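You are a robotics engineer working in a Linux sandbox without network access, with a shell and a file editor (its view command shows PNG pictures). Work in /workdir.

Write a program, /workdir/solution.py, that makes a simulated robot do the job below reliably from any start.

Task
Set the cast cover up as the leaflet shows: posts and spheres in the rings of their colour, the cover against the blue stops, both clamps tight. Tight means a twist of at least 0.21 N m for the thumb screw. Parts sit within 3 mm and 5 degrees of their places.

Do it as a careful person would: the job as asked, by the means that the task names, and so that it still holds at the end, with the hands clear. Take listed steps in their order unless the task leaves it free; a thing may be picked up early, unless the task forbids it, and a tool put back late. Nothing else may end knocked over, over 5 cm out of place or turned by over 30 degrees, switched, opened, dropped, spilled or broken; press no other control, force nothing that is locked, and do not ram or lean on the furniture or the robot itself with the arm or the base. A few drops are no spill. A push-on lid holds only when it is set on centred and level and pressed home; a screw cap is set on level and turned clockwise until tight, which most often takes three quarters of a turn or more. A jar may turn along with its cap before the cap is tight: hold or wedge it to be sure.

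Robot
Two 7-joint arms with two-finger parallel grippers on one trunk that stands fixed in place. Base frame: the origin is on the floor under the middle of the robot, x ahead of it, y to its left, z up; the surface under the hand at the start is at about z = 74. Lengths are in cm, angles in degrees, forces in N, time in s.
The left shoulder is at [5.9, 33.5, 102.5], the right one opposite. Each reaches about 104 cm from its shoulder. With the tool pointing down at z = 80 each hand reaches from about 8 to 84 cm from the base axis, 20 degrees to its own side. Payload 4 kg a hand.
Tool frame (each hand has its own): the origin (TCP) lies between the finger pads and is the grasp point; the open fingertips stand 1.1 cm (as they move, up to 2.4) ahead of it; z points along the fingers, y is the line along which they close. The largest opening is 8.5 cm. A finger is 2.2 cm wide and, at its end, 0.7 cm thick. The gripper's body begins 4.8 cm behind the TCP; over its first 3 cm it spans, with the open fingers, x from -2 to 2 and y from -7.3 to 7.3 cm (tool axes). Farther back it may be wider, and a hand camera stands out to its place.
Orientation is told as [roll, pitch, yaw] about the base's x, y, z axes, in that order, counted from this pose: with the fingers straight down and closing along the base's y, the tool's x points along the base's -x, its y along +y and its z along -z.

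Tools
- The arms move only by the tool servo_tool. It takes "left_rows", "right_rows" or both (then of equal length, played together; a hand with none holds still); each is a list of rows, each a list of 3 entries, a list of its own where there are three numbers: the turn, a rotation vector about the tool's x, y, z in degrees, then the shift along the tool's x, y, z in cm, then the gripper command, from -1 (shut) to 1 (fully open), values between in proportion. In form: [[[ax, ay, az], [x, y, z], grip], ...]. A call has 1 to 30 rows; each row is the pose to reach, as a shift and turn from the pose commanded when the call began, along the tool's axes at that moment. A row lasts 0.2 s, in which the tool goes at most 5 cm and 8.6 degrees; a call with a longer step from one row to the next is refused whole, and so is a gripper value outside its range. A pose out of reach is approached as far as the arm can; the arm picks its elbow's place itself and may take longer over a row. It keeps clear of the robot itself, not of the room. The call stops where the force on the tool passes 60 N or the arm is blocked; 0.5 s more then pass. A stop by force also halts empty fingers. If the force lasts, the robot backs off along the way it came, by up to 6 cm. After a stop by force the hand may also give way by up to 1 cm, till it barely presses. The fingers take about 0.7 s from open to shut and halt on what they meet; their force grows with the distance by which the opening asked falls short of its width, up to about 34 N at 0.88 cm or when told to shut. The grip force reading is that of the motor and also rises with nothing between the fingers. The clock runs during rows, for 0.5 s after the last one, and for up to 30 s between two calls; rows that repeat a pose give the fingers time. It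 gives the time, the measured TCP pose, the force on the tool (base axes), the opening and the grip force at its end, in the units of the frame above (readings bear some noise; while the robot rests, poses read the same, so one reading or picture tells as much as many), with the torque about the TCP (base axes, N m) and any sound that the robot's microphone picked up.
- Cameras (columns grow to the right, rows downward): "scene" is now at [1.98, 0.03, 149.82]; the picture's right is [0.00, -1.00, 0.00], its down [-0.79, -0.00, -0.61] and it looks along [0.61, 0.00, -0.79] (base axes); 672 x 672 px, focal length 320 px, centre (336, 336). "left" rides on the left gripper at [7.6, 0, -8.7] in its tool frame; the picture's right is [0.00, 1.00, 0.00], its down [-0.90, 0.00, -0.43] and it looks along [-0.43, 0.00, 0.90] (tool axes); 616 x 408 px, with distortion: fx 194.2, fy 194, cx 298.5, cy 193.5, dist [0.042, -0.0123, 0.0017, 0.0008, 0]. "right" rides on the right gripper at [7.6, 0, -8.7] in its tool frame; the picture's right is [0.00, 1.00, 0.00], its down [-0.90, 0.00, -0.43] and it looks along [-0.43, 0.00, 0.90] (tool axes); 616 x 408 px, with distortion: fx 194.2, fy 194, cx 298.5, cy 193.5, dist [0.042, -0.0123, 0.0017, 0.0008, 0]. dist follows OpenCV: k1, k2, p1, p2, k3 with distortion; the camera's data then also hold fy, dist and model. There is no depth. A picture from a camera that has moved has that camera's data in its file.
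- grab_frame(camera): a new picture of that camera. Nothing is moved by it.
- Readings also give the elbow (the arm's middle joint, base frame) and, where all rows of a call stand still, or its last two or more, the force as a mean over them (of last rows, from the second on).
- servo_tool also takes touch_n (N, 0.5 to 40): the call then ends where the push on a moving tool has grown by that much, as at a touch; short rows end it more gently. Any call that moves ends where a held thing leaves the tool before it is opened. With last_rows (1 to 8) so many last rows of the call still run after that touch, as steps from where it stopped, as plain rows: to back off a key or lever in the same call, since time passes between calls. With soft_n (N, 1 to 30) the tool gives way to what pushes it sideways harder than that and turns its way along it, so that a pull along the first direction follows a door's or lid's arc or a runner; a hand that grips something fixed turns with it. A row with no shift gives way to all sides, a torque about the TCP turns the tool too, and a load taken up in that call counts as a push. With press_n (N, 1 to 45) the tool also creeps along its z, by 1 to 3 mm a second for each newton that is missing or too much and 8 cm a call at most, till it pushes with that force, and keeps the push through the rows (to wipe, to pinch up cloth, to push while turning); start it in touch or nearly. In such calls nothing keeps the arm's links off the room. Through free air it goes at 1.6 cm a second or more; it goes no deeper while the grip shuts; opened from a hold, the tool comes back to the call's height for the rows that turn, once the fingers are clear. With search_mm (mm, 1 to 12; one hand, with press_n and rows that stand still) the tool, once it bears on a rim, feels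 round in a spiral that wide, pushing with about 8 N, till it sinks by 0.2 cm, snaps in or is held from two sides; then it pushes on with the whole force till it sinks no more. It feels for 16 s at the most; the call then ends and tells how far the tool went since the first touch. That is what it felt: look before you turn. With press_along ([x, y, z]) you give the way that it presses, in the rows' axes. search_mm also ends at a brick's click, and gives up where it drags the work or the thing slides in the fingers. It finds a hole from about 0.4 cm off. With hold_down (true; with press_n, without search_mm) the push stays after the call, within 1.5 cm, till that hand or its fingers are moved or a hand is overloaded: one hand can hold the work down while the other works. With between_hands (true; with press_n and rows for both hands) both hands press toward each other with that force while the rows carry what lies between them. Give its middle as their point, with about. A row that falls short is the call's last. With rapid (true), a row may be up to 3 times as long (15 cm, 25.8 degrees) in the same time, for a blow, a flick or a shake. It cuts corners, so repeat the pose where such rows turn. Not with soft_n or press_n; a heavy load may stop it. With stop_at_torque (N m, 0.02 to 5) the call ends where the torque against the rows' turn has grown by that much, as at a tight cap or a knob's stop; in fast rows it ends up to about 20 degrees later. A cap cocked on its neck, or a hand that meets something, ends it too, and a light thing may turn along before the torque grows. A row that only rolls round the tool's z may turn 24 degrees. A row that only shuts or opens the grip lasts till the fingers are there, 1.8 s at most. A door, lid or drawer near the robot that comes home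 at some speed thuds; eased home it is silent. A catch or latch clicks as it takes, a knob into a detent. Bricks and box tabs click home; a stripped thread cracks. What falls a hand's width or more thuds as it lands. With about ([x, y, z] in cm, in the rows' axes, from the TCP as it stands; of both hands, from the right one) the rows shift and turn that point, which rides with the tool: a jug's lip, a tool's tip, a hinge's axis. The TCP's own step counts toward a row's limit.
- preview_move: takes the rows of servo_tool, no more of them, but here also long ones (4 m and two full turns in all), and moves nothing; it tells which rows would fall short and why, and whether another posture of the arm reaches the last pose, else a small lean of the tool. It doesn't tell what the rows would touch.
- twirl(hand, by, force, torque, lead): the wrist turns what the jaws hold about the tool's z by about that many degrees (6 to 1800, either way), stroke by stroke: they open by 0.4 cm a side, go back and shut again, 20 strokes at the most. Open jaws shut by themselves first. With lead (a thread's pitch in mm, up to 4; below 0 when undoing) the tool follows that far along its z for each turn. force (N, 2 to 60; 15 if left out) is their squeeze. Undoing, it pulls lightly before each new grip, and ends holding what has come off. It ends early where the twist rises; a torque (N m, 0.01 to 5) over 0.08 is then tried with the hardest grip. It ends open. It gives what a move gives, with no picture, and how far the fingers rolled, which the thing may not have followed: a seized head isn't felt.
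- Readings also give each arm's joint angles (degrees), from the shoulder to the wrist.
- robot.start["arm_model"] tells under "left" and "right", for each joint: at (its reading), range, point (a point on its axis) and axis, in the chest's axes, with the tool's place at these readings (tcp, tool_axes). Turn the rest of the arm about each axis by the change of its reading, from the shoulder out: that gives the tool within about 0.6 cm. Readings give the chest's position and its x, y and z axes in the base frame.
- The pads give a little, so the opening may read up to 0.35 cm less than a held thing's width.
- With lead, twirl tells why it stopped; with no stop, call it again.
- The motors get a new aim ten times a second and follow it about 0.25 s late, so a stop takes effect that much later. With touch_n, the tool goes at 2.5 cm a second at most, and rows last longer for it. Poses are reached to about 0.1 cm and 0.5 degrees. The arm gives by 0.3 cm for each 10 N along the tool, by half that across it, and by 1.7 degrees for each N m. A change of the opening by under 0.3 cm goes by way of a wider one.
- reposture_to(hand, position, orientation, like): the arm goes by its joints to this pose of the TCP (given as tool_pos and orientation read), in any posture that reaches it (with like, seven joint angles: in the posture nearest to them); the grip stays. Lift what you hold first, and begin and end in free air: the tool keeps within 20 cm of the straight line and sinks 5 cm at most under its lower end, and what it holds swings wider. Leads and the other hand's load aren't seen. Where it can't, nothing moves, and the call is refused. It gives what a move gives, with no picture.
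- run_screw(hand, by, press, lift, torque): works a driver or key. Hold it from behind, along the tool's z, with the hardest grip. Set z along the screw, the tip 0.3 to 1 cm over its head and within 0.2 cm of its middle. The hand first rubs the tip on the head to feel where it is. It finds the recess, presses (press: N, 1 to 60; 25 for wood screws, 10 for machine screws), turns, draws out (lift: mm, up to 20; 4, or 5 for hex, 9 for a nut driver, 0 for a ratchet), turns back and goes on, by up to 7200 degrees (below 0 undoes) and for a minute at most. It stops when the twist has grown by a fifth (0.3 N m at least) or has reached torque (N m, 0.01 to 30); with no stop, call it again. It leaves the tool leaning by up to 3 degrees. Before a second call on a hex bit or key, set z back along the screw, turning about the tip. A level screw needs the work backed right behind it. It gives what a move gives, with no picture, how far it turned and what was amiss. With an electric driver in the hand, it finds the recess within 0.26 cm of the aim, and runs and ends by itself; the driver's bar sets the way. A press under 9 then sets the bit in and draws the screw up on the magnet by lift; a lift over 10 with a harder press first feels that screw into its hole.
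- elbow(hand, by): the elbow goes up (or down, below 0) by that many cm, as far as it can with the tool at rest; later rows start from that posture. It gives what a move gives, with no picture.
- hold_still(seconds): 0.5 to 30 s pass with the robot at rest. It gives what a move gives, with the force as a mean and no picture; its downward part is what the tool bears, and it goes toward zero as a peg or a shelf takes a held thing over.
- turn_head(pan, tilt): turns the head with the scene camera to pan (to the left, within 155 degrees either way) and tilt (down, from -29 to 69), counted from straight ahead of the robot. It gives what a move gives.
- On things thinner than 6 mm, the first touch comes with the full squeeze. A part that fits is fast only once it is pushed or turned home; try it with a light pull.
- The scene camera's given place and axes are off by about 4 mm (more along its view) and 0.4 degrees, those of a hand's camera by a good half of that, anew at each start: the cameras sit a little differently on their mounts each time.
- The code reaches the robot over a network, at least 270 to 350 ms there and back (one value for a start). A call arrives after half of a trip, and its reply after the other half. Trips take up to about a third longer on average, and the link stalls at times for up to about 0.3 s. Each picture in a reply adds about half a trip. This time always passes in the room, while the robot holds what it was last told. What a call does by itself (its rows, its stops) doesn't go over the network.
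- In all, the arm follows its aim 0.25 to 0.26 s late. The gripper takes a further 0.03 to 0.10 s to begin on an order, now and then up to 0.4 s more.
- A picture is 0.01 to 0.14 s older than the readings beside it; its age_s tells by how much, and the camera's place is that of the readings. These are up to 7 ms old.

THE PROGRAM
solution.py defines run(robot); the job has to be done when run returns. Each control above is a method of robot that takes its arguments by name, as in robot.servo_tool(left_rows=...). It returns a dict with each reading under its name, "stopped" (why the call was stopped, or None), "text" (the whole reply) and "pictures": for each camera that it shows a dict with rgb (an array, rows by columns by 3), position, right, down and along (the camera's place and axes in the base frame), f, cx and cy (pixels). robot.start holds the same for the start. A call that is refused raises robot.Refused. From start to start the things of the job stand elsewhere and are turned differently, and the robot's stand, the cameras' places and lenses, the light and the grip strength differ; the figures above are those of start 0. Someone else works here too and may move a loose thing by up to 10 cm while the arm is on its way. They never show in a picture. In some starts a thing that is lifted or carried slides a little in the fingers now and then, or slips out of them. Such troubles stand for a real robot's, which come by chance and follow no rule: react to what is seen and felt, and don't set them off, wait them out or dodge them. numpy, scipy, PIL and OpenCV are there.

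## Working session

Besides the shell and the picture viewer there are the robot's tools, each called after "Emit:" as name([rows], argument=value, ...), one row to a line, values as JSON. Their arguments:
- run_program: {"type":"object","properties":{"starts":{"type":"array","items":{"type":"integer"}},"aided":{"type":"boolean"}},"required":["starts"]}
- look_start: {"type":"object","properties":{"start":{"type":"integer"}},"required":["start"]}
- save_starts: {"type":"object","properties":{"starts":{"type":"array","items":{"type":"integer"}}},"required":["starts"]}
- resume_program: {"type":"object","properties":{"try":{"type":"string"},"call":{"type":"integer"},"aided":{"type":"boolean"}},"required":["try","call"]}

Start 0 reads:
clock: 0.0
left_tool_pos: [50.7, 19.55, 99.69]
left_orientation: [0.0, 0.0, 0.0]
left_wrist_force: [-0.9, 0.2, 0.1]
left_torque: [-0.02, -0.06, -0.01]
left_width: 8.51
left_gripper_force: 0.1
left_joint angles: [-13.0, 31.7, -48.6, 84.2, 24.1, 75.0, 142.4]
left_elbow: [26.85, 38.55, 138.3]
right_tool_pos: [47.89, -25.7, 100.87]
right_orientation: [0.0, 0.0, 0.0]
right_wrist_force: [0.7, 0.6, 0.3]
right_torque: [0.0, 0.0, 0.02]
right_width: 8.52
right_gripper_force: 0.1
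right_joint angles: [-26.3, 26.9, -54.2, 90.7, 22.5, 74.0, 148.7]
right_elbow: [22.62, -42.08, 140.24]
chest position: [-0.0, -0.01, 102.47]
chest axes: [[1.0, 0.0, 0.0], [0.0, 1.0, 0.0], [0.0, 0.0, 1.0]]
head pan, tilt: [0.2, 52.1]
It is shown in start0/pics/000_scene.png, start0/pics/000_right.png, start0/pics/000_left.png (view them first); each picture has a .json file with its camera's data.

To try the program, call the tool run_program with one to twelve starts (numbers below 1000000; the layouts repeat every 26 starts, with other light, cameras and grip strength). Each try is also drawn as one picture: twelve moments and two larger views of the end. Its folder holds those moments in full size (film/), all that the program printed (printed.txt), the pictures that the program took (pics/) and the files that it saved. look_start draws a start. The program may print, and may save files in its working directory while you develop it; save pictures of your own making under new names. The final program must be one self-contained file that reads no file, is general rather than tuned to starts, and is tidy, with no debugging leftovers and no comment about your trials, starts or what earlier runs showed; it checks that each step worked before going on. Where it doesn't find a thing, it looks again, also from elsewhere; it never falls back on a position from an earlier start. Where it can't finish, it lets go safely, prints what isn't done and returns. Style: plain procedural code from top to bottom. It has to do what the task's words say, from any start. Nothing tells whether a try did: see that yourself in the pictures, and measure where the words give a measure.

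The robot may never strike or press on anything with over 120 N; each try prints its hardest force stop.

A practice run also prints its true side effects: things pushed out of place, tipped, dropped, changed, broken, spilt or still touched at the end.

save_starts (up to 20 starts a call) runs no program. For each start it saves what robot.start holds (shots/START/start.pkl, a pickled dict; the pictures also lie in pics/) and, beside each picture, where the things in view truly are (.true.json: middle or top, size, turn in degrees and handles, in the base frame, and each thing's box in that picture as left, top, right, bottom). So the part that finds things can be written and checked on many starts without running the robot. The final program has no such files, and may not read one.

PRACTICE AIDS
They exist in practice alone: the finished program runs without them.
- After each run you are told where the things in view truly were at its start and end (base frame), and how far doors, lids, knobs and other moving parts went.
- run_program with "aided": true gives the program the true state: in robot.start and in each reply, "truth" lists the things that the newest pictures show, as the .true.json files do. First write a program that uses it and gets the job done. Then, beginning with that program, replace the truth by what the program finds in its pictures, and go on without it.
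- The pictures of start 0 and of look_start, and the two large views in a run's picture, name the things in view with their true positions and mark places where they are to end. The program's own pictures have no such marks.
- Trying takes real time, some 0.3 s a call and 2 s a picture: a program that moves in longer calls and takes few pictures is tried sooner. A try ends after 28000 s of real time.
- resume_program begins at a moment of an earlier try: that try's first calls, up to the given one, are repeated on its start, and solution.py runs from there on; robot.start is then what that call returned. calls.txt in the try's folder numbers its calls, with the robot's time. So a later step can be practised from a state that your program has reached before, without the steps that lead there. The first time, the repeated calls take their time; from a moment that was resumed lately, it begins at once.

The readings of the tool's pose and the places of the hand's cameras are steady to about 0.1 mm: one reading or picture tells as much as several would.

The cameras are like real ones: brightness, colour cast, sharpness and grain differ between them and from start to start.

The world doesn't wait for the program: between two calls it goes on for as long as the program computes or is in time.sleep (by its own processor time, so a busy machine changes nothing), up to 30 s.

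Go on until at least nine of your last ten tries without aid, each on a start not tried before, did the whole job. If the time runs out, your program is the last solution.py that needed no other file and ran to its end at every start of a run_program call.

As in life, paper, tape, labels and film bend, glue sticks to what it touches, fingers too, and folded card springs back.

```bash
cd /workdir; ls -laR . | head -50; cat start0/pics/*.json; nproc; python3 -c "import cv2, scipy, numpy; print(cv2.__version__, scipy.__version__, numpy.__version__)"
```

```text
.:
total 16
drwxr-xr-x  4 agent agent 4096 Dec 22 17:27 .
drwxr-xr-x 22 root  root  4096 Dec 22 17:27 ..
drwxr-xr-x  2 agent agent 4096 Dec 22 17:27 pics
drwxr-xr-x  3 agent agent 4096 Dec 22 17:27 start0

./pics:
total 8
drwxr-xr-x 2 agent agent 4096 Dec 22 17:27 .
drwxr-xr-x 4 agent agent 4096 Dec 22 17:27 ..

./start0:
total 12
drwxr-xr-x 3 agent agent 4096 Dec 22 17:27 .
drwxr-xr-x 4 agent agent 4096 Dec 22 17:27 ..
drwxr-xr-x 2 agent agent 4096 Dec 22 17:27 pics

./start0/pics:
total 1204
drwxr-xr-x 2 agent agent   4096 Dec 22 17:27 .
drwxr-xr-x 3 agent agent   4096 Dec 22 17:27 ..
-rw-r--r-- 1 agent agent    265 Jan  1  1970 000_left.json
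-rw-r--r-- 1 agent agent 335175 Jan  1  1970 000_left.png
-rw-r--r-- 1 agent agent    268 Jan  1  1970 000_right.json
-rw-r--r-- 1 agent agent 321811 Jan  1  1970 000_right.png
-rw-r--r-- 1 agent agent    191 Jan  1  1970 000_scene.json
-rw-r--r-- 1 agent agent 550556 Jan  1  1970 000_scene.png
{"position": [43.14, 19.51, 108.4], "right": [0.0001, 1.0, -0.0003], "down": [0.903, 0.0, 0.4298], "along": [0.4298, -0.0004, -0.903], "f": 194.2, "cx": 298.5, "cy": 193.5, "fy": 194.0, "dist": [0.042, -0.0123, 0.0017, 0.0008, 0], "model": "radial", "age_s": 0.052}{"position": [40.32, -25.68, 109.56], "right": [-0.0001, 1.0, -0.0007], "down": [0.9029, 0.0003, 0.43], "along": [0.43, -0.0007, -0.9029], "f": 194.2, "cx": 298.5, "cy": 193.5, "fy": 194.0, "dist": [0.042, -0.0123, 0.0017, 0.0008, 0], "model": "radial", "age_s": 0.05}{"position": [1.98, 0.03, 149.82], "right": [0.0037, -1.0, 0.0], "down": [-0.7889, -0.0029, -0.6145], "along": [0.6145, 0.0023, -0.7889], "f": 320.2, "cx": 336.0, "cy": 336.0, "age_s": 0.043}2
4.12.0 1.16.1 2.3.5
```

View /workdir/start0/pics/000_scene.png

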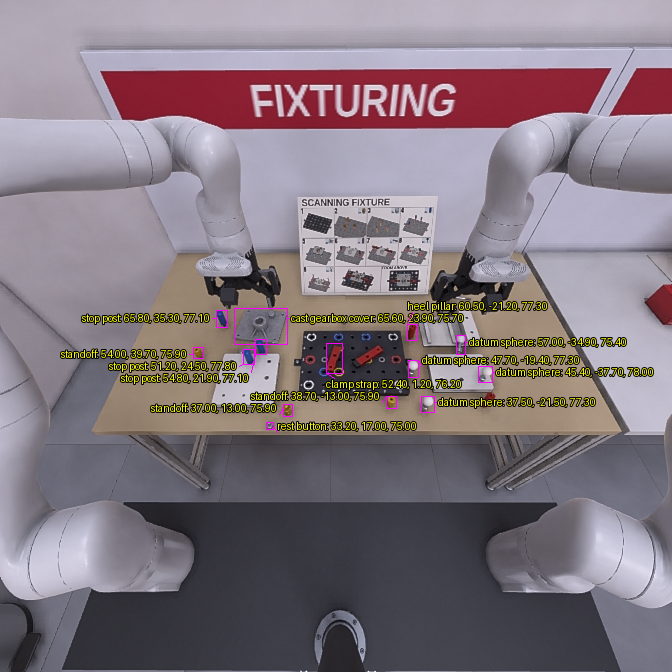

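View /workdir/start0/pics/000_right.png

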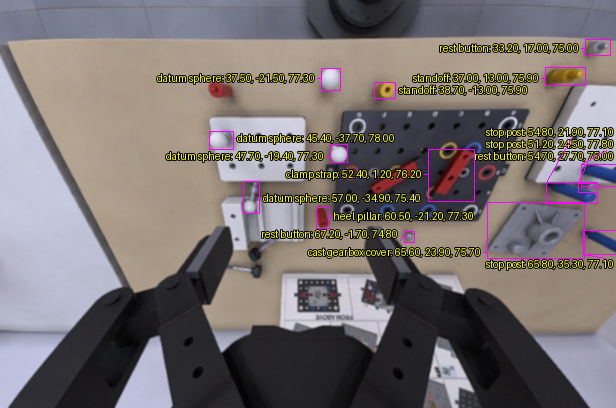

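View /workdir/start0/pics/000_left.png

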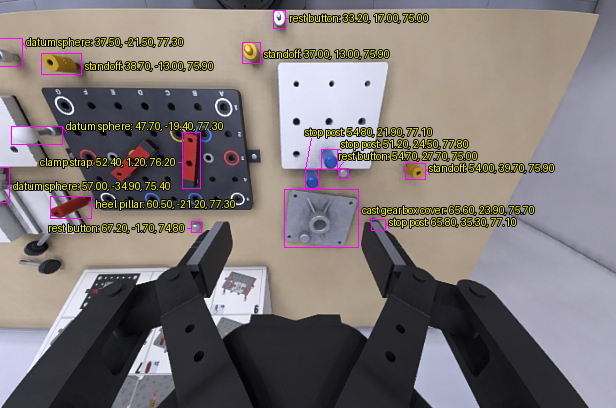

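Emit:
save_starts(starts=[0,1,2,3,4,5,6,7,8,9,10,11,12])

```text
shots/0: start.pkl, pics/000_scene.true.json, pics/000_right.true.json, pics/000_left.true.json
shots/1: start.pkl, pics/000_scene.true.json, pics/000_right.true.json, pics/000_left.true.json
shots/2: start.pkl, pics/000_scene.true.json, pics/000_right.true.json, pics/000_left.true.json
shots/3: start.pkl, pics/000_scene.true.json, pics/000_right.true.json, pics/000_left.true.json
shots/4: start.pkl, pics/000_scene.true.json, pics/000_right.true.json, pics/000_left.true.json
shots/5: start.pkl, pics/000_scene.true.json, pics/000_right.true.json, pics/000_left.true.json
shots/6: start.pkl, pics/000_scene.true.json, pics/000_right.true.json, pics/000_left.true.json
shots/7: start.pkl, pics/000_scene.true.json, pics/000_right.true.json, pics/000_left.true.json
shots/8: start.pkl, pics/000_scene.true.json, pics/000_right.true.json, pics/000_left.true.json
shots/9: start.pkl, pics/000_scene.true.json, pics/000_right.true.json, pics/000_left.true.json
shots/10: start.pkl, pics/000_scene.true.json, pics/000_right.true.json, pics/000_left.true.json
shots/11: start.pkl, pics/000_scene.true.json, pics/000_right.true.json, pics/000_left.true.json
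shots/12: start.pkl, pics/000_scene.true.json, pics/000_right.true.json, pics/000_left.true.json
```

```bash
cd /workdir; ls -R shots/0; cat shots/0/pics/000_scene.true.json; echo; python3 -c "
import pickle
d=pickle.load(open('shots/0/start.pkl','rb'))
for k,v in d.items():
    if k=='pictures':
        print({a:{b:(c if b!='rgb' else c.shape) for b,c in x.items()} for a,x in v.items()})
    else: print(k,':',v)
"
```

```text
shots/0:
pics
start.pkl

shots/0/pics:
000_left.json
000_left.png
000_left.true.json
000_right.json
000_right.png
000_right.true.json
000_scene.json
000_scene.png
000_scene.true.json
{"time_s": 0.0, "things": [{"name": "standoff", "centre": [54.0, 39.7, 75.9], "size": [2.0, 2.0, 3.8], "yaw": -21.0, "tilt": 0, "foot_top_z": [74.0, 77.8], "box": [193, 347, 203, 358]}, {"name": "rest button", "centre": [54.7, 27.7, 75.0], "size": [1.6, 1.6, 2.1], "yaw": 126.0, "tilt": 0, "foot_top_z": [74.0, 76.1]}, {"name": "standoff", "centre": [38.7, -13.0, 75.9], "size": [2.0, 2.0, 3.8], "yaw": -129.0, "tilt": 0, "foot_top_z": [74.0, 77.8], "box": [386, 396, 396, 408]}, {"name": "rest button", "centre": [33.2, 17.0, 75.0], "size": [1.6, 1.6, 2.1], "yaw": 31.0, "tilt": 180, "foot_top_z": [74.0, 76.1], "box": [266, 422, 273, 429]}, {"name": "standoff", "centre": [37.0, 13.0, 75.9], "size": [2.0, 2.0, 3.8], "yaw": 115.0, "tilt": 180, "foot_top_z": [74.0, 77.8], "box": [283, 404, 292, 416]}, {"name": "rest button", "centre": [67.2, -1.7, 74.8], "size": [1.6, 1.6, 2.1], "yaw": -90.0, "tilt": 90, "foot_top_z": [73.8, 75.7]}, {"name": "stop post", "centre": [65.8, 35.3, 77.1], "size": [2.0, 2.0, 6.3], "yaw": 79.0, "tilt": 0, "foot_top_z": [74.0, 80.3], "box": [216, 310, 227, 327]}, {"name": "stop post", "centre": [51.2, 24.5, 77.8], "size": [2.0, 2.0, 6.3], "yaw": -90.0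, "tilt": 0, "foot_top_z": [74.7, 81.0], "box": [243, 349, 254, 364]}, {"name": "stop post", "centre": [54.8, 21.9, 77.1], "size": [2.0, 2.0, 6.3], "yaw": -65.0, "tilt": 0, "foot_top_z": [74.0, 80.3], "box": [255, 339, 266, 354]}, {"name": "datum sphere", "centre": [37.5, -21.5, 77.3], "size": [2.5, 2.5, 6.6], "yaw": -101.0, "tilt": 0, "foot_top_z": [74.0, 80.6], "box": [421, 396, 434, 412]}, {"name": "datum sphere", "centre": [45.4, -37.7, 78.0], "size": [2.5, 2.5, 6.6], "yaw": -90.0, "tilt": 0, "foot_top_z": [74.7, 81.3], "box": [478, 366, 492, 382]}, {"name": "datum sphere", "centre": [47.7, -19.4, 77.3], "size": [2.5, 2.5, 6.6], "yaw": 29.0, "tilt": 0, "foot_top_z": [74.0, 80.6], "box": [408, 360, 418, 377]}, {"name": "datum sphere", "centre": [57.0, -34.9, 75.4], "size": [2.5, 2.5, 6.6], "yaw": 44.0, "tilt": 73, "foot_top_z": [72.8, 78.0], "box": [456, 335, 465, 354]}, {"name": "cast gearbox cover", "centre": [65.6, 23.9, 75.7], "size": [13.6, 12.4, 3.5], "yaw": -98.0, "tilt": 0, "foot_top_z": [74.0, 77.5], "box": [234, 308, 287, 344]}, {"name": "heel pillar", "centre": [60.5, -21.2, 77.3], "size": [2.0, 2.0, 6.5], "yaw": 76.0, "tilt": 0, "foot_top_z": [74.0, 80.5], "box": [407, 324, 417, 340]}, {"name": "clamp strap", "centre": [52.4, 1.2, 76.2], "size": [9.4, 2.0, 1.2], "yaw": 164.0, "tilt": 0, "foot_top_z": [75.6, 76.8], "box": [326, 343, 342, 373]}]}
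stopped : None
text : clock: 0.0
left_tool_pos: [50.7, 19.55, 99.69]
left_orientation: [0.0, 0.0, 0.0]
left_wrist_force: [-0.9, 0.2, 0.1]
left_torque: [-0.02, -0.06, -0.01]
left_width: 8.51
left_gripper_force: 0.1
left_joint angles: [-13.0, 31.7, -48.6, 84.2, 24.1, 75.0, 142.4]
left_elbow: [26.85, 38.55, 138.3]
right_tool_pos: [47.89, -25.7, 100.87]
right_orientation: [0.0, 0.0, 0.0]
right_wrist_force: [0.7, 0.6, 0.3]
right_torque: [0.0, 0.0, 0.02]
right_width: 8.52
right_gripper_force: 0.1
right_joint angles: [-26.3, 26.9, -54.2, 90.7, 22.5, 74.0, 148.7]
right_elbow: [22.62, -42.08, 140.24]
chest position: [-0.0, -0.01, 102.47]
chest axes: [[1.0, 0.0, 0.0], [0.0, 1.0, 0.0], [0.0, 0.0, 1.0]]
head pan, tilt: [0.2, 52.1]
clock : 0.0
left_tool_pos : [50.7, 19.55, 99.69]
left_orientation : [0.0, 0.0, 0.0]
left_wrist_force : [-0.9, 0.2, 0.1]
left_torque : [-0.02, -0.06, -0.01]
left_width : 8.51
left_gripper_force : 0.1
left_joint angles : [-13.0, 31.7, -48.6, 84.2, 24.1, 75.0, 142.4]
left_elbow : [26.85, 38.55, 138.3]
right_tool_pos : [47.89, -25.7, 100.87]
right_orientation : [0.0, 0.0, 0.0]
right_wrist_force : [0.7, 0.6, 0.3]
right_torque : [0.0, 0.0, 0.02]
right_width : 8.52
right_gripper_force : 0.1
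right_joint angles : [-26.3, 26.9, -54.2, 90.7, 22.5, 74.0, 148.7]
right_elbow : [22.62, -42.08, 140.24]
chest position : [-0.0, -0.01, 102.47]
chest axes : [[1.0, 0.0, 0.0], [0.0, 1.0, 0.0], [0.0, 0.0, 1.0]]
head pan, tilt : [0.2, 52.1]
{'scene': {'position': array([1.9800e+00, 3.0000e-02, 1.4982e+02]), 'right': array([ 0.0037, -1.    ,  0.    ]), 'down': array([-0.7889, -0.0029, -0.6145]), 'along': array([ 0.6145,  0.0023, -0.7889]), 'f': 320.2, 'cx': 336.0, 'cy': 336.0, 'age_s': 0.043, 'rgb': (672, 672, 3)}, 'right': {'position': array([ 40.32, -25.68, 109.56]), 'right': array([-1.e-04,  1.e+00, -7.e-04]), 'down': array([9.029e-01, 3.000e-04, 4.300e-01]), 'along': array([ 4.300e-01, -7.000e-04, -9.029e-01]), 'f': 194.2, 'cx': 298.5, 'cy': 193.5, 'fy': 194.0, 'dist': array([ 0.042 , -0.0123,  0.0017,  0.0008,  0.    ]), 'model': 'radial', 'age_s': 0.05, 'rgb': (408, 616, 3)}, 'left': {'position': array([ 43.14,  19.51, 108.4 ]), 'right': array([ 1.e-04,  1.e+00, -3.e-04]), 'down': array([0.903 , 0.    , 0.4298]), 'along': array([ 4.298e-01, -4.000e-04, -9.030e-01]), 'f': 194.2, 'cx': 298.5, 'cy': 193.5, 'fy': 194.0, 'dist': array([ 0.042 , -0.0123,  0.0017,  0.0008,  0.    ]), 'model': 'radial', 'age_s': 0.052, 'rgb': (408, 616, 3)}}
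arm_model : {'left': {'at': [-12.98, 31.68, -48.59, 84.16, 24.07, 74.99, 142.39], 'range': [[-175.0, 175.0], [-126.0, 126.0], [-175.0, 175.0], [2.0, 145.0], [-175.0, 175.0], [-117.0, 117.0], [-175.0, 175.0]], 'point': [[6.0, 33.0, -12.84], [5.88, 33.52, 0.0], [16.5, 36.63, 17.9], [26.97, 38.6, 36.06], [42.62, 25.82, 30.91], [50.71, 19.56, 28.17], [50.7, 19.55, 11.42]], 'axis': [[0.0, 0.0, -1.0], [-0.2246, 0.9745, 0.0], [0.5118, 0.1179, 0.851], [0.4734, 0.7878, -0.3939], [0.7652, -0.5893, -0.259], [0.6102, 0.7923, 0.0001], [0.0, 0.0001, -1.0]], 'slides': [False, False, False, False, False, False, False], 'tcp': [50.7, 19.55, -2.78], 'tool_axes': [[-1.0, -0.0001, 0.0], [-0.0001, 1.0, 0.0001], [0.0, 0.0001, -1.0]]}, 'right': {'at': [-26.26, 26.93, -54.19, 90.69, 22.46, 73.99, 148.73], 'range': [[-175.0, 175.0], [-126.0, 126.0], [-175.0, 175.0], [2.0, 145.0], [-175.0, 175.0], [-117.0, 117.0], [-175.0, 175.0]], 'point': [[6.0, -33.0, -12.84], [5.76, -33.48, 0.0], [14.02, -38.27, 18.76], [22.32, -41.94, 37.75], [39.2, -31.01, 32.24], [47.89, -25.71, 29.31], [47.89, -25.69, 12.57]], 'axis': [[0.0, 0.0, 1.0], [0.4424, 0.8968, 0.0], [-0.4061, 0.2003, -0.8916], [-0.3896, 0.8446, 0.3672], [-0.8217, -0.4988, 0.2757], [-0.519, 0.8548, 0.0], [-0.0001, 0.0, 1.0]], 'slides': [False, False, False, False, False, False, False], 'tcp': [47.89, -25.69, -1.64], 'tool_axes': [[-1.0, 0.0001, -0.0001], [0.0001, 1.0, 0.0], [0.0001, 0.0, -1.0]]}}
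```

```bash
cd /workdir; mkdir -p v; python3 -c "
from PIL import Image
im=Image.open('shots/0/pics/000_scene.png')
im.crop((150,180,550,450)).resize((1600,1080),Image.LANCZOS).save('v/a.png')
"
```

```text
(no output)
```

View /workdir/v/a.png

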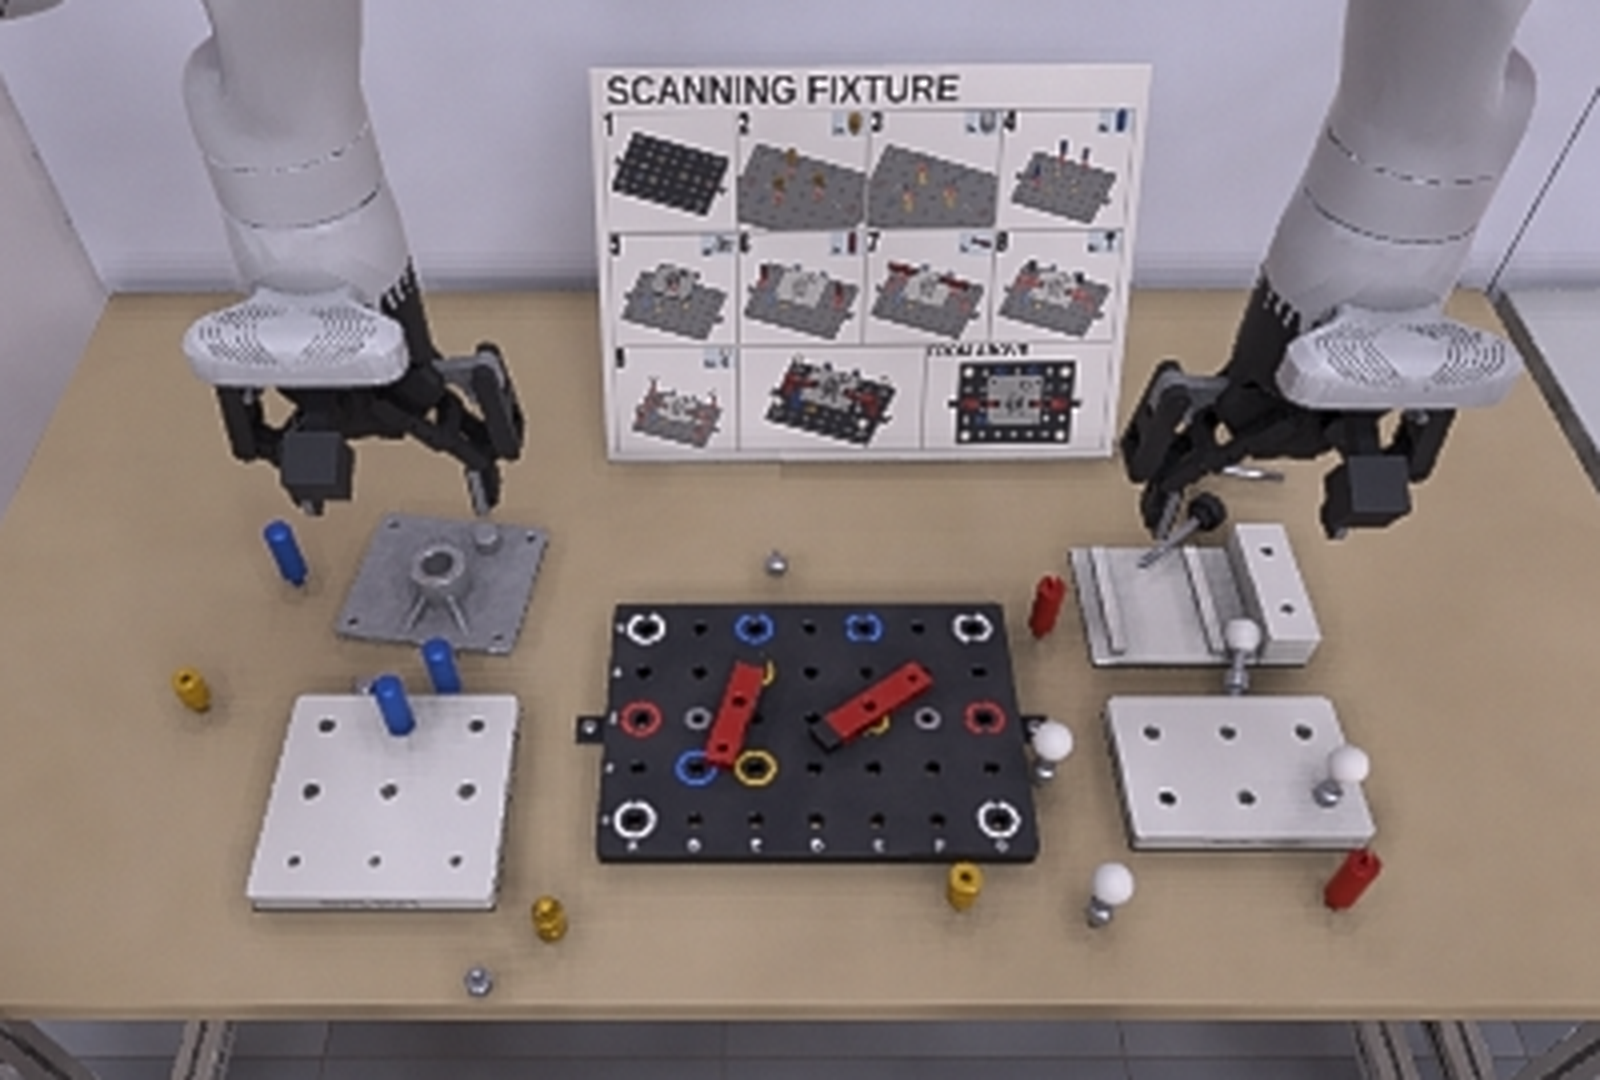

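Emit:
save_starts(starts=[13,14,15,16,17,18,19,20,21,22,23,24,25])

```text
shots/13: start.pkl, pics/000_scene.true.json, pics/000_right.true.json, pics/000_left.true.json
shots/14: start.pkl, pics/000_scene.true.json, pics/000_right.true.json, pics/000_left.true.json
shots/15: start.pkl, pics/000_scene.true.json, pics/000_right.true.json, pics/000_left.true.json
shots/16: start.pkl, pics/000_scene.true.json, pics/000_right.true.json, pics/000_left.true.json
shots/17: start.pkl, pics/000_scene.true.json, pics/000_right.true.json, pics/000_left.true.json
shots/18: start.pkl, pics/000_scene.true.json, pics/000_right.true.json, pics/000_left.true.json
shots/19: start.pkl, pics/000_scene.true.json, pics/000_right.true.json, pics/000_left.true.json
shots/20: start.pkl, pics/000_scene.true.json, pics/000_right.true.json, pics/000_left.true.json
shots/21: start.pkl, pics/000_scene.true.json, pics/000_right.true.json, pics/000_left.true.json
shots/22: start.pkl, pics/000_scene.true.json, pics/000_right.true.json, pics/000_left.true.json
shots/23: start.pkl, pics/000_scene.true.json, pics/000_right.true.json, pics/000_left.true.json
shots/24: start.pkl, pics/000_scene.true.json, pics/000_right.true.json, pics/000_left.true.json
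shots/25: start.pkl, pics/000_scene.true.json, pics/000_right.true.json, pics/000_left.true.json
```

```bash
cd /workdir; python3 -c "
from PIL import Image
for k,ss in enumerate([(1,2,3,4),(5,6,7,8),(9,10,11,12)]):
    o=Image.new('RGB',(1920,1200))
    for i,s in enumerate(ss):
        im=Image.open(f'shots/{s}/pics/000_scene.png')
        o.paste(im.crop((136,200,536,450)).resize((960,600),Image.LANCZOS),(i%2*960,i//2*600))
    o.save(f'v/m{k}.png')
"
```

```text
(no output)
```

View /workdir/v/m0.png

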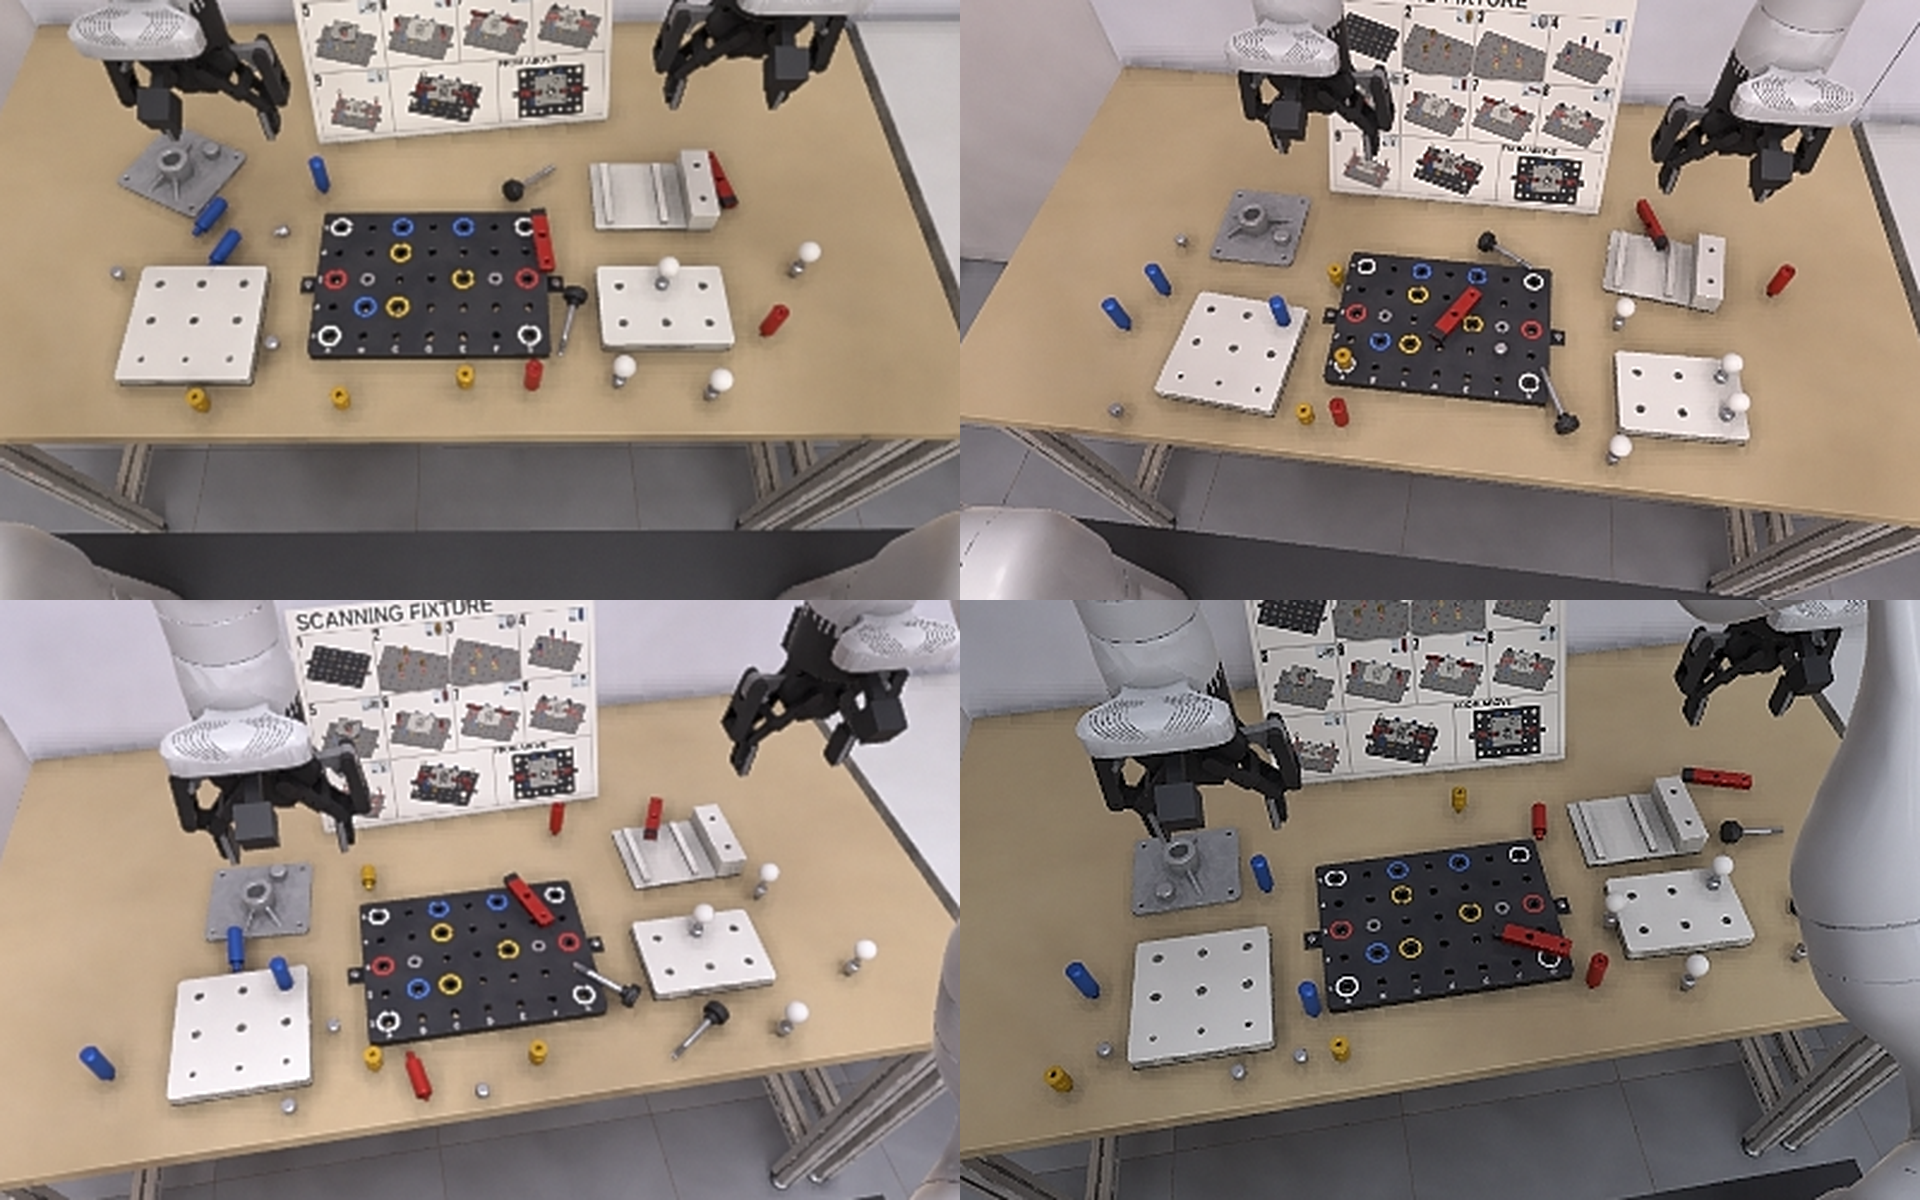

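View /workdir/v/m1.png

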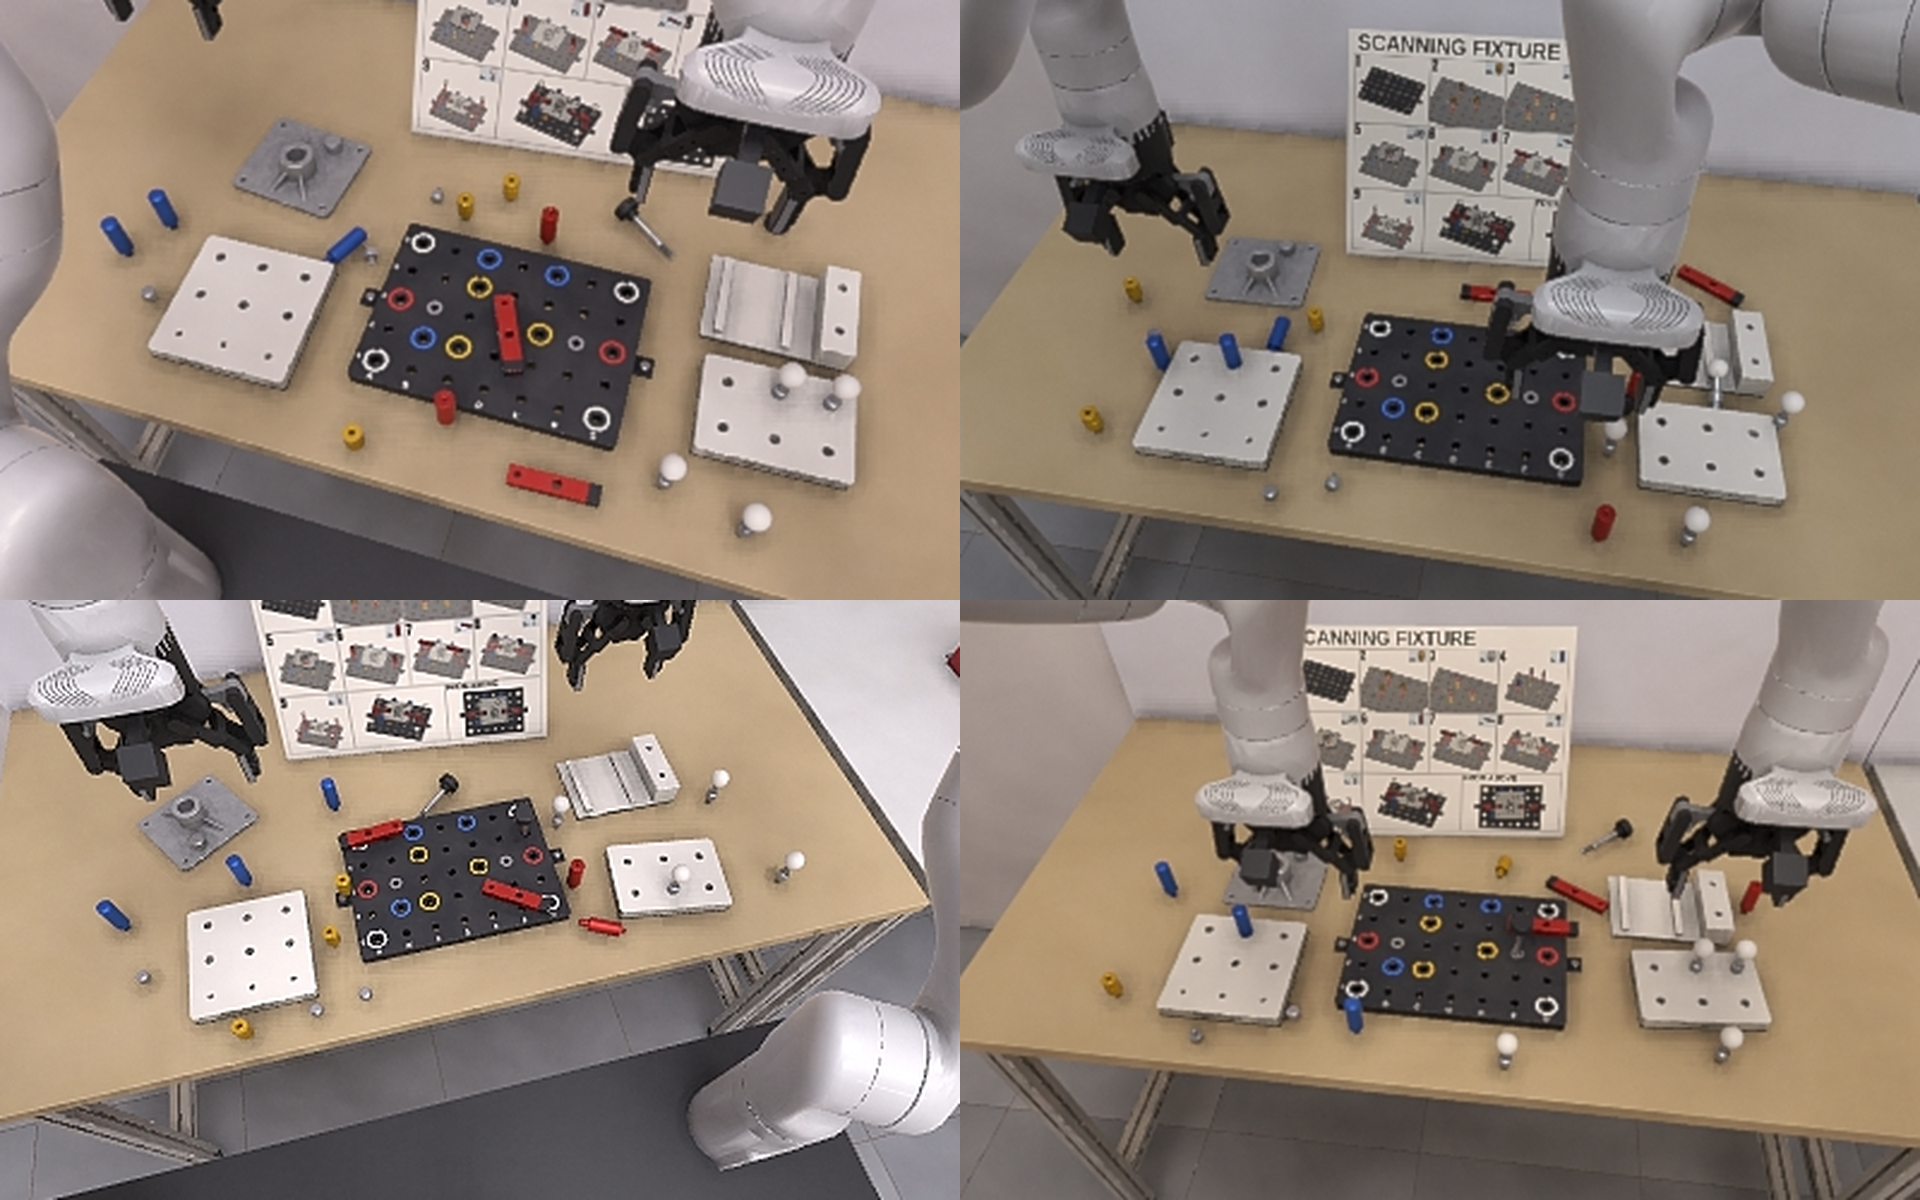

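```bash
cd /workdir; cat > tab.py <<'E'
import json,pickle,collections
alls={}
for s in range(26):
    th={}
    for c in ['scene','left','right']:
        d=json.load(open(f'shots/{s}/pics/000_{c}.true.json'))
        for t in d['things']:
            th[(t['name'],tuple(t['centre']))]=t
    alls[s]=list(th.values())
pickle.dump(alls,open('alls.pkl','wb'))
keys=set()
by=collections.defaultdict(list)
for s,ts in alls.items():
    for t in ts:
        by[t['name']].append((s,t)); keys|=set(t)
print(keys)
for n,l in by.items():
    print(n,len(l),l[0][1]['size'])
    c=collections.Counter((t['tilt'],t['centre'][2]) for s,t in l)
    print('  ',sorted(c.items()))
for s in range(26):
    print(s,collections.Counter(t['name'] for t in alls[s]).most_common())
E
python3 tab.py
```

```text
{'name', 'centre', 'foot_top_z', 'box', 'size', 'tilt', 'yaw'}
standoff 78 [2.0, 2.0, 3.8]
   [((0, 75.9), 63), ((0, 76.2), 1), ((0, 76.3), 1), ((0, 76.6), 1), ((5, 76.5), 1), ((69, 75.1), 1), ((89, 75.0), 1), ((90, 75.0), 8), ((180, 75.9), 1)]
rest button 78 [1.6, 1.6, 2.1]
   [((0, 75.0), 62), ((0, 75.7), 3), ((0, 76.1), 1), ((1, 76.1), 1), ((11, 76.1), 1), ((90, 74.8), 7), ((180, 75.0), 3)]
stop post 78 [2.0, 2.0, 6.3]
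   [((0, 77.1), 45), ((0, 77.8), 21), ((80, 75.3), 1), ((90, 75.0), 11)]
datum sphere 104 [2.5, 2.5, 6.6]
   [((0, 77.3), 61), ((0, 78.0), 36), ((1, 78.0), 1), ((61, 76.0), 1), ((63, 75.9), 2), ((73, 75.4), 1), ((84, 75.0), 2)]
cast gearbox cover 26 [13.6, 12.4, 3.5]
   [((0, 75.7), 26)]
heel pillar 26 [2.0, 2.0, 6.5]
   [((0, 77.3), 22), ((63, 75.9), 1), ((90, 75.0), 3)]
clamp strap 26 [9.4, 2.0, 1.2]
   [((0, 74.6), 10), ((0, 76.2), 13), ((12, 75.6), 1), ((14, 75.6), 1), ((87, 75.6), 1)]
0 [('datum sphere', 4), ('standoff', 3), ('rest button', 3), ('stop post', 3), ('cast gearbox cover', 1), ('heel pillar', 1), ('clamp strap', 1)]
1 [('datum sphere', 4), ('standoff', 3), ('rest button', 3), ('stop post', 3), ('cast gearbox cover', 1), ('heel pillar', 1), ('clamp strap', 1)]
2 [('datum sphere', 4), ('standoff', 3), ('rest button', 3), ('stop post', 3), ('cast gearbox cover', 1), ('heel pillar', 1), ('clamp strap', 1)]
3 [('datum sphere', 4), ('standoff', 3), ('rest button', 3), ('stop post', 3), ('cast gearbox cover', 1), ('heel pillar', 1), ('clamp strap', 1)]
4 [('datum sphere', 4), ('standoff', 3), ('rest button', 3), ('stop post', 3), ('cast gearbox cover', 1), ('heel pillar', 1), ('clamp strap', 1)]
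5 [('datum sphere', 4), ('standoff', 3), ('rest button', 3), ('stop post', 3), ('cast gearbox cover', 1), ('heel pillar', 1), ('clamp strap', 1)]
6 [('datum sphere', 4), ('standoff', 3), ('rest button', 3), ('stop post', 3), ('cast gearbox cover', 1), ('heel pillar', 1), ('clamp strap', 1)]
7 [('datum sphere', 4), ('standoff', 3), ('rest button', 3), ('stop post', 3), ('cast gearbox cover', 1), ('heel pillar', 1), ('clamp strap', 1)]
8 [('datum sphere', 4), ('standoff', 3), ('rest button', 3), ('stop post', 3), ('cast gearbox cover', 1), ('heel pillar', 1), ('clamp strap', 1)]
9 [('datum sphere', 4), ('standoff', 3), ('rest button', 3), ('stop post', 3), ('cast gearbox cover', 1), ('heel pillar', 1), ('clamp strap', 1)]
10 [('datum sphere', 4), ('standoff', 3), ('rest button', 3), ('stop post', 3), ('cast gearbox cover', 1), ('heel pillar', 1), ('clamp strap', 1)]
11 [('datum sphere', 4), ('standoff', 3), ('rest button', 3), ('stop post', 3), ('cast gearbox cover', 1), ('heel pillar', 1), ('clamp strap', 1)]
12 [('datum sphere', 4), ('standoff', 3), ('rest button', 3), ('stop post', 3), ('cast gearbox cover', 1), ('heel pillar', 1), ('clamp strap', 1)]
13 [('datum sphere', 4), ('standoff', 3), ('rest button', 3), ('stop post', 3), ('cast gearbox cover', 1), ('heel pillar', 1), ('clamp strap', 1)]
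14 [('datum sphere', 4), ('standoff', 3), ('rest button', 3), ('stop post', 3), ('cast gearbox cover', 1), ('heel pillar', 1), ('clamp strap', 1)]
15 [('datum sphere', 4), ('standoff', 3), ('rest button', 3), ('stop post', 3), ('cast gearbox cover', 1), ('heel pillar', 1), ('clamp strap', 1)]
16 [('datum sphere', 4), ('standoff', 3), ('rest button', 3), ('stop post', 3), ('cast gearbox cover', 1), ('heel pillar', 1), ('clamp strap', 1)]
17 [('datum sphere', 4), ('standoff', 3), ('rest button', 3), ('stop post', 3), ('cast gearbox cover', 1), ('heel pillar', 1), ('clamp strap', 1)]
18 [('datum sphere', 4), ('standoff', 3), ('rest button', 3), ('stop post', 3), ('cast gearbox cover', 1), ('heel pillar', 1), ('clamp strap', 1)]
19 [('datum sphere', 4), ('standoff', 3), ('rest button', 3), ('stop post', 3), ('cast gearbox cover', 1), ('heel pillar', 1), ('clamp strap', 1)]
20 [('datum sphere', 4), ('standoff', 3), ('rest button', 3), ('stop post', 3), ('cast gearbox cover', 1), ('heel pillar', 1), ('clamp strap', 1)]
21 [('datum sphere', 4), ('standoff', 3), ('rest button', 3), ('stop post', 3), ('cast gearbox cover', 1), ('heel pillar', 1), ('clamp strap', 1)]
22 [('datum sphere', 4), ('standoff', 3), ('rest button', 3), ('stop post', 3), ('cast gearbox cover', 1), ('heel pillar', 1), ('clamp strap', 1)]
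23 [('datum sphere', 4), ('standoff', 3), ('rest button', 3), ('stop post', 3), ('cast gearbox cover', 1), ('heel pillar', 1), ('clamp strap', 1)]
24 [('datum sphere', 4), ('standoff', 3), ('rest button', 3), ('stop post', 3), ('cast gearbox cover', 1), ('heel pillar', 1), ('clamp strap', 1)]
25 [('datum sphere', 4), ('standoff', 3), ('rest button', 3), ('stop post', 3), ('cast gearbox cover', 1), ('heel pillar', 1), ('clamp strap', 1)]
```

Emit:
look_start(start=3)

```text
clock: 0.0
left_tool_pos: [45.21, 8.43, 105.87]
left_orientation: [0.0, 0.0, 0.0]
left_wrist_force: [-0.7, -0.1, 0.4]
left_torque: [0.01, -0.02, -0.02]
left_width: 8.53
left_gripper_force: 0.0
left_joint angles: [14.6, 23.6, -27.0, 77.0, 10.6, 81.9, 138.8]
left_elbow: [22.11, 29.17, 140.83]
right_tool_pos: [48.72, -38.04, 106.45]
right_orientation: [0.0, 0.0, 0.0]
right_wrist_force: [0.5, -0.2, 0.8]
right_torque: [0.0, 0.02, 0.0]
right_width: 8.55
right_gripper_force: 0.0
right_joint angles: [32.9, 22.6, 59.2, 84.7, -19.4, 83.6, -153.5]
right_elbow: [20.42, -24.55, 141.24]
chest position: [-0.02, 0.01, 102.48]
chest axes: [[1.0, 0.0, 0.0], [0.0, 1.0, 0.0], [0.0, 0.0, 1.0]]
head pan, tilt: [-9.1, 53.5]
pictures: runs/003_start3/pics/000_scene.png, runs/003_start3/pics/000_right.png, runs/003_start3/pics/000_left.png
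```

View /workdir/runs/003_start3/pics/000_scene.png

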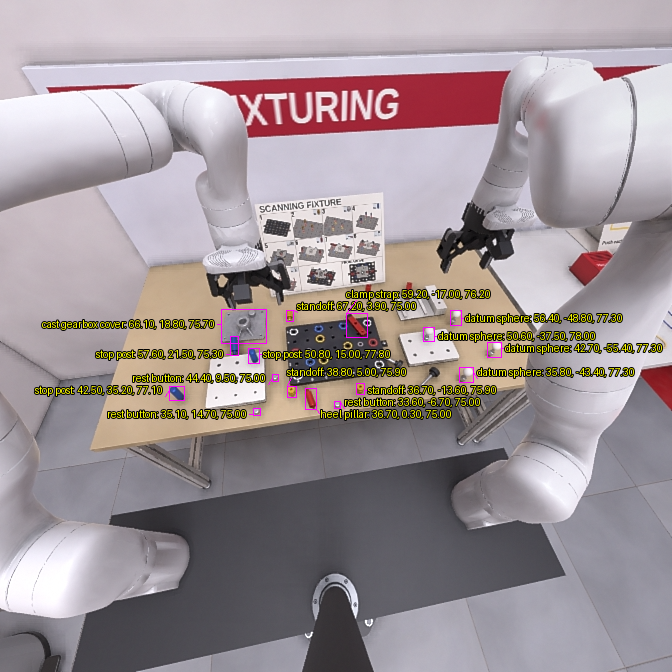

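```bash
cd /workdir; cat > lib0.py <<'E'
import numpy as np, cv2, pickle, time
from scipy.spatial.transform import Rotation as Rot
R0=np.diag([-1.,1.,-1.])
S={}
def ori(rpy): return Rot.from_euler('xyz',rpy,degrees=True).as_matrix()@R0
def note(r):
    S['r']=r; return r
def pose(h):
    r=S['r']; return np.array(r[h+'_tool_pos'],float),ori(r[h+'_orientation'])
def rows_to(h,p,R,g,step=4.5,turn=8.):
    p0,Ra=pose(h)
    d=Ra.T@(np.array(p,float)-p0); w=Rot.from_matrix(Ra.T@R).as_rotvec(degrees=True)
    n=int(max(1,np.ceil(np.linalg.norm(d)/step),np.ceil(np.linalg.norm(w)/turn)))
    return [[(w*k/n).tolist(),(d*k/n).tolist(),g] for k in range(1,n+1)]
def move(h,p,R,g=None,step=4.5,turn=8.,**kw):
    if g is None: g=S.get('g'+h,1.0)
    S['g'+h]=g
    while True:
        rows=rows_to(h,p,R,g,step,turn)
        r=note(S['robot'].servo_tool(**{h+'_rows':rows[:30]},**kw))
        if len(rows)<=30 or r['stopped']: return r
def grip(h,w):
    g=float(np.clip(w/8.5*2-1,-1,1)); S['g'+h]=g
    return note(S['robot'].servo_tool(**{h+'_rows':[[[0,0,0],[0,0,0],g]]}))
def pic(c):
    return S['robot'].grab_frame(camera=c)['pictures'][c]
def init(robot):
    S['robot']=robot; note(robot.start)
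def show(h,tag=''):
    r=S['r']; print(tag,'t',r['clock'],h,r[h+'_tool_pos'],r[h+'_orientation'],'F',r[h+'_wrist_force'],'T',r[h+'_torque'],'w',r[h+'_width'],r[h+'_gripper_force'],'J',r[h+'_joint angles'],r['stopped'])
E
cat > e1.py <<'E'
def run(robot):
    init(robot)
    t=time.time()
    r=move('right',[48,-35,105],ori([0,0,0])); print(r['text']); print(r.keys(), r['pictures'].keys()); print(time.time()-t)
    # leaflet
    r=move('left',[55,10,103],ori([0,-30,0]));show('left')
    for y,z in [(6,100),(-7,100),(-7,91),(6,91)]:
        r=move('left',[72,y,z-7],ori([0,-35,0]));show('left'); pic('left')
    r=move('left',[52,0,95],ori([0,0,0]));show('left'); pic('left')
    r=move('left',[52,0,85],ori([0,0,0]));show('left'); pic('left')
    r=move('left',[52,20,95],ori([0,0,0]));show('left'); 
    r=move('left',[66,24,86],ori([0,0,0]));show('left'); pic('left')
    r=move('left',[54,24,86],ori([0,0,0]));show('left'); pic('left')
    r=move('left',[36,15,82],ori([0,0,0]));show('left'); pic('left')
    r=move('right',[72,-33,86],ori([0,0,0]));show('right'); pic('right')
    r=move('right',[60,-30,86],ori([0,0,0]));show('right'); pic('right')
    r=move('right',[42,-28,86],ori([0,0,0]));show('right'); pic('right')
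    print(time.time()-t)
E
cat lib0.py e1.py > solution.py
```

```text
(no output)
```

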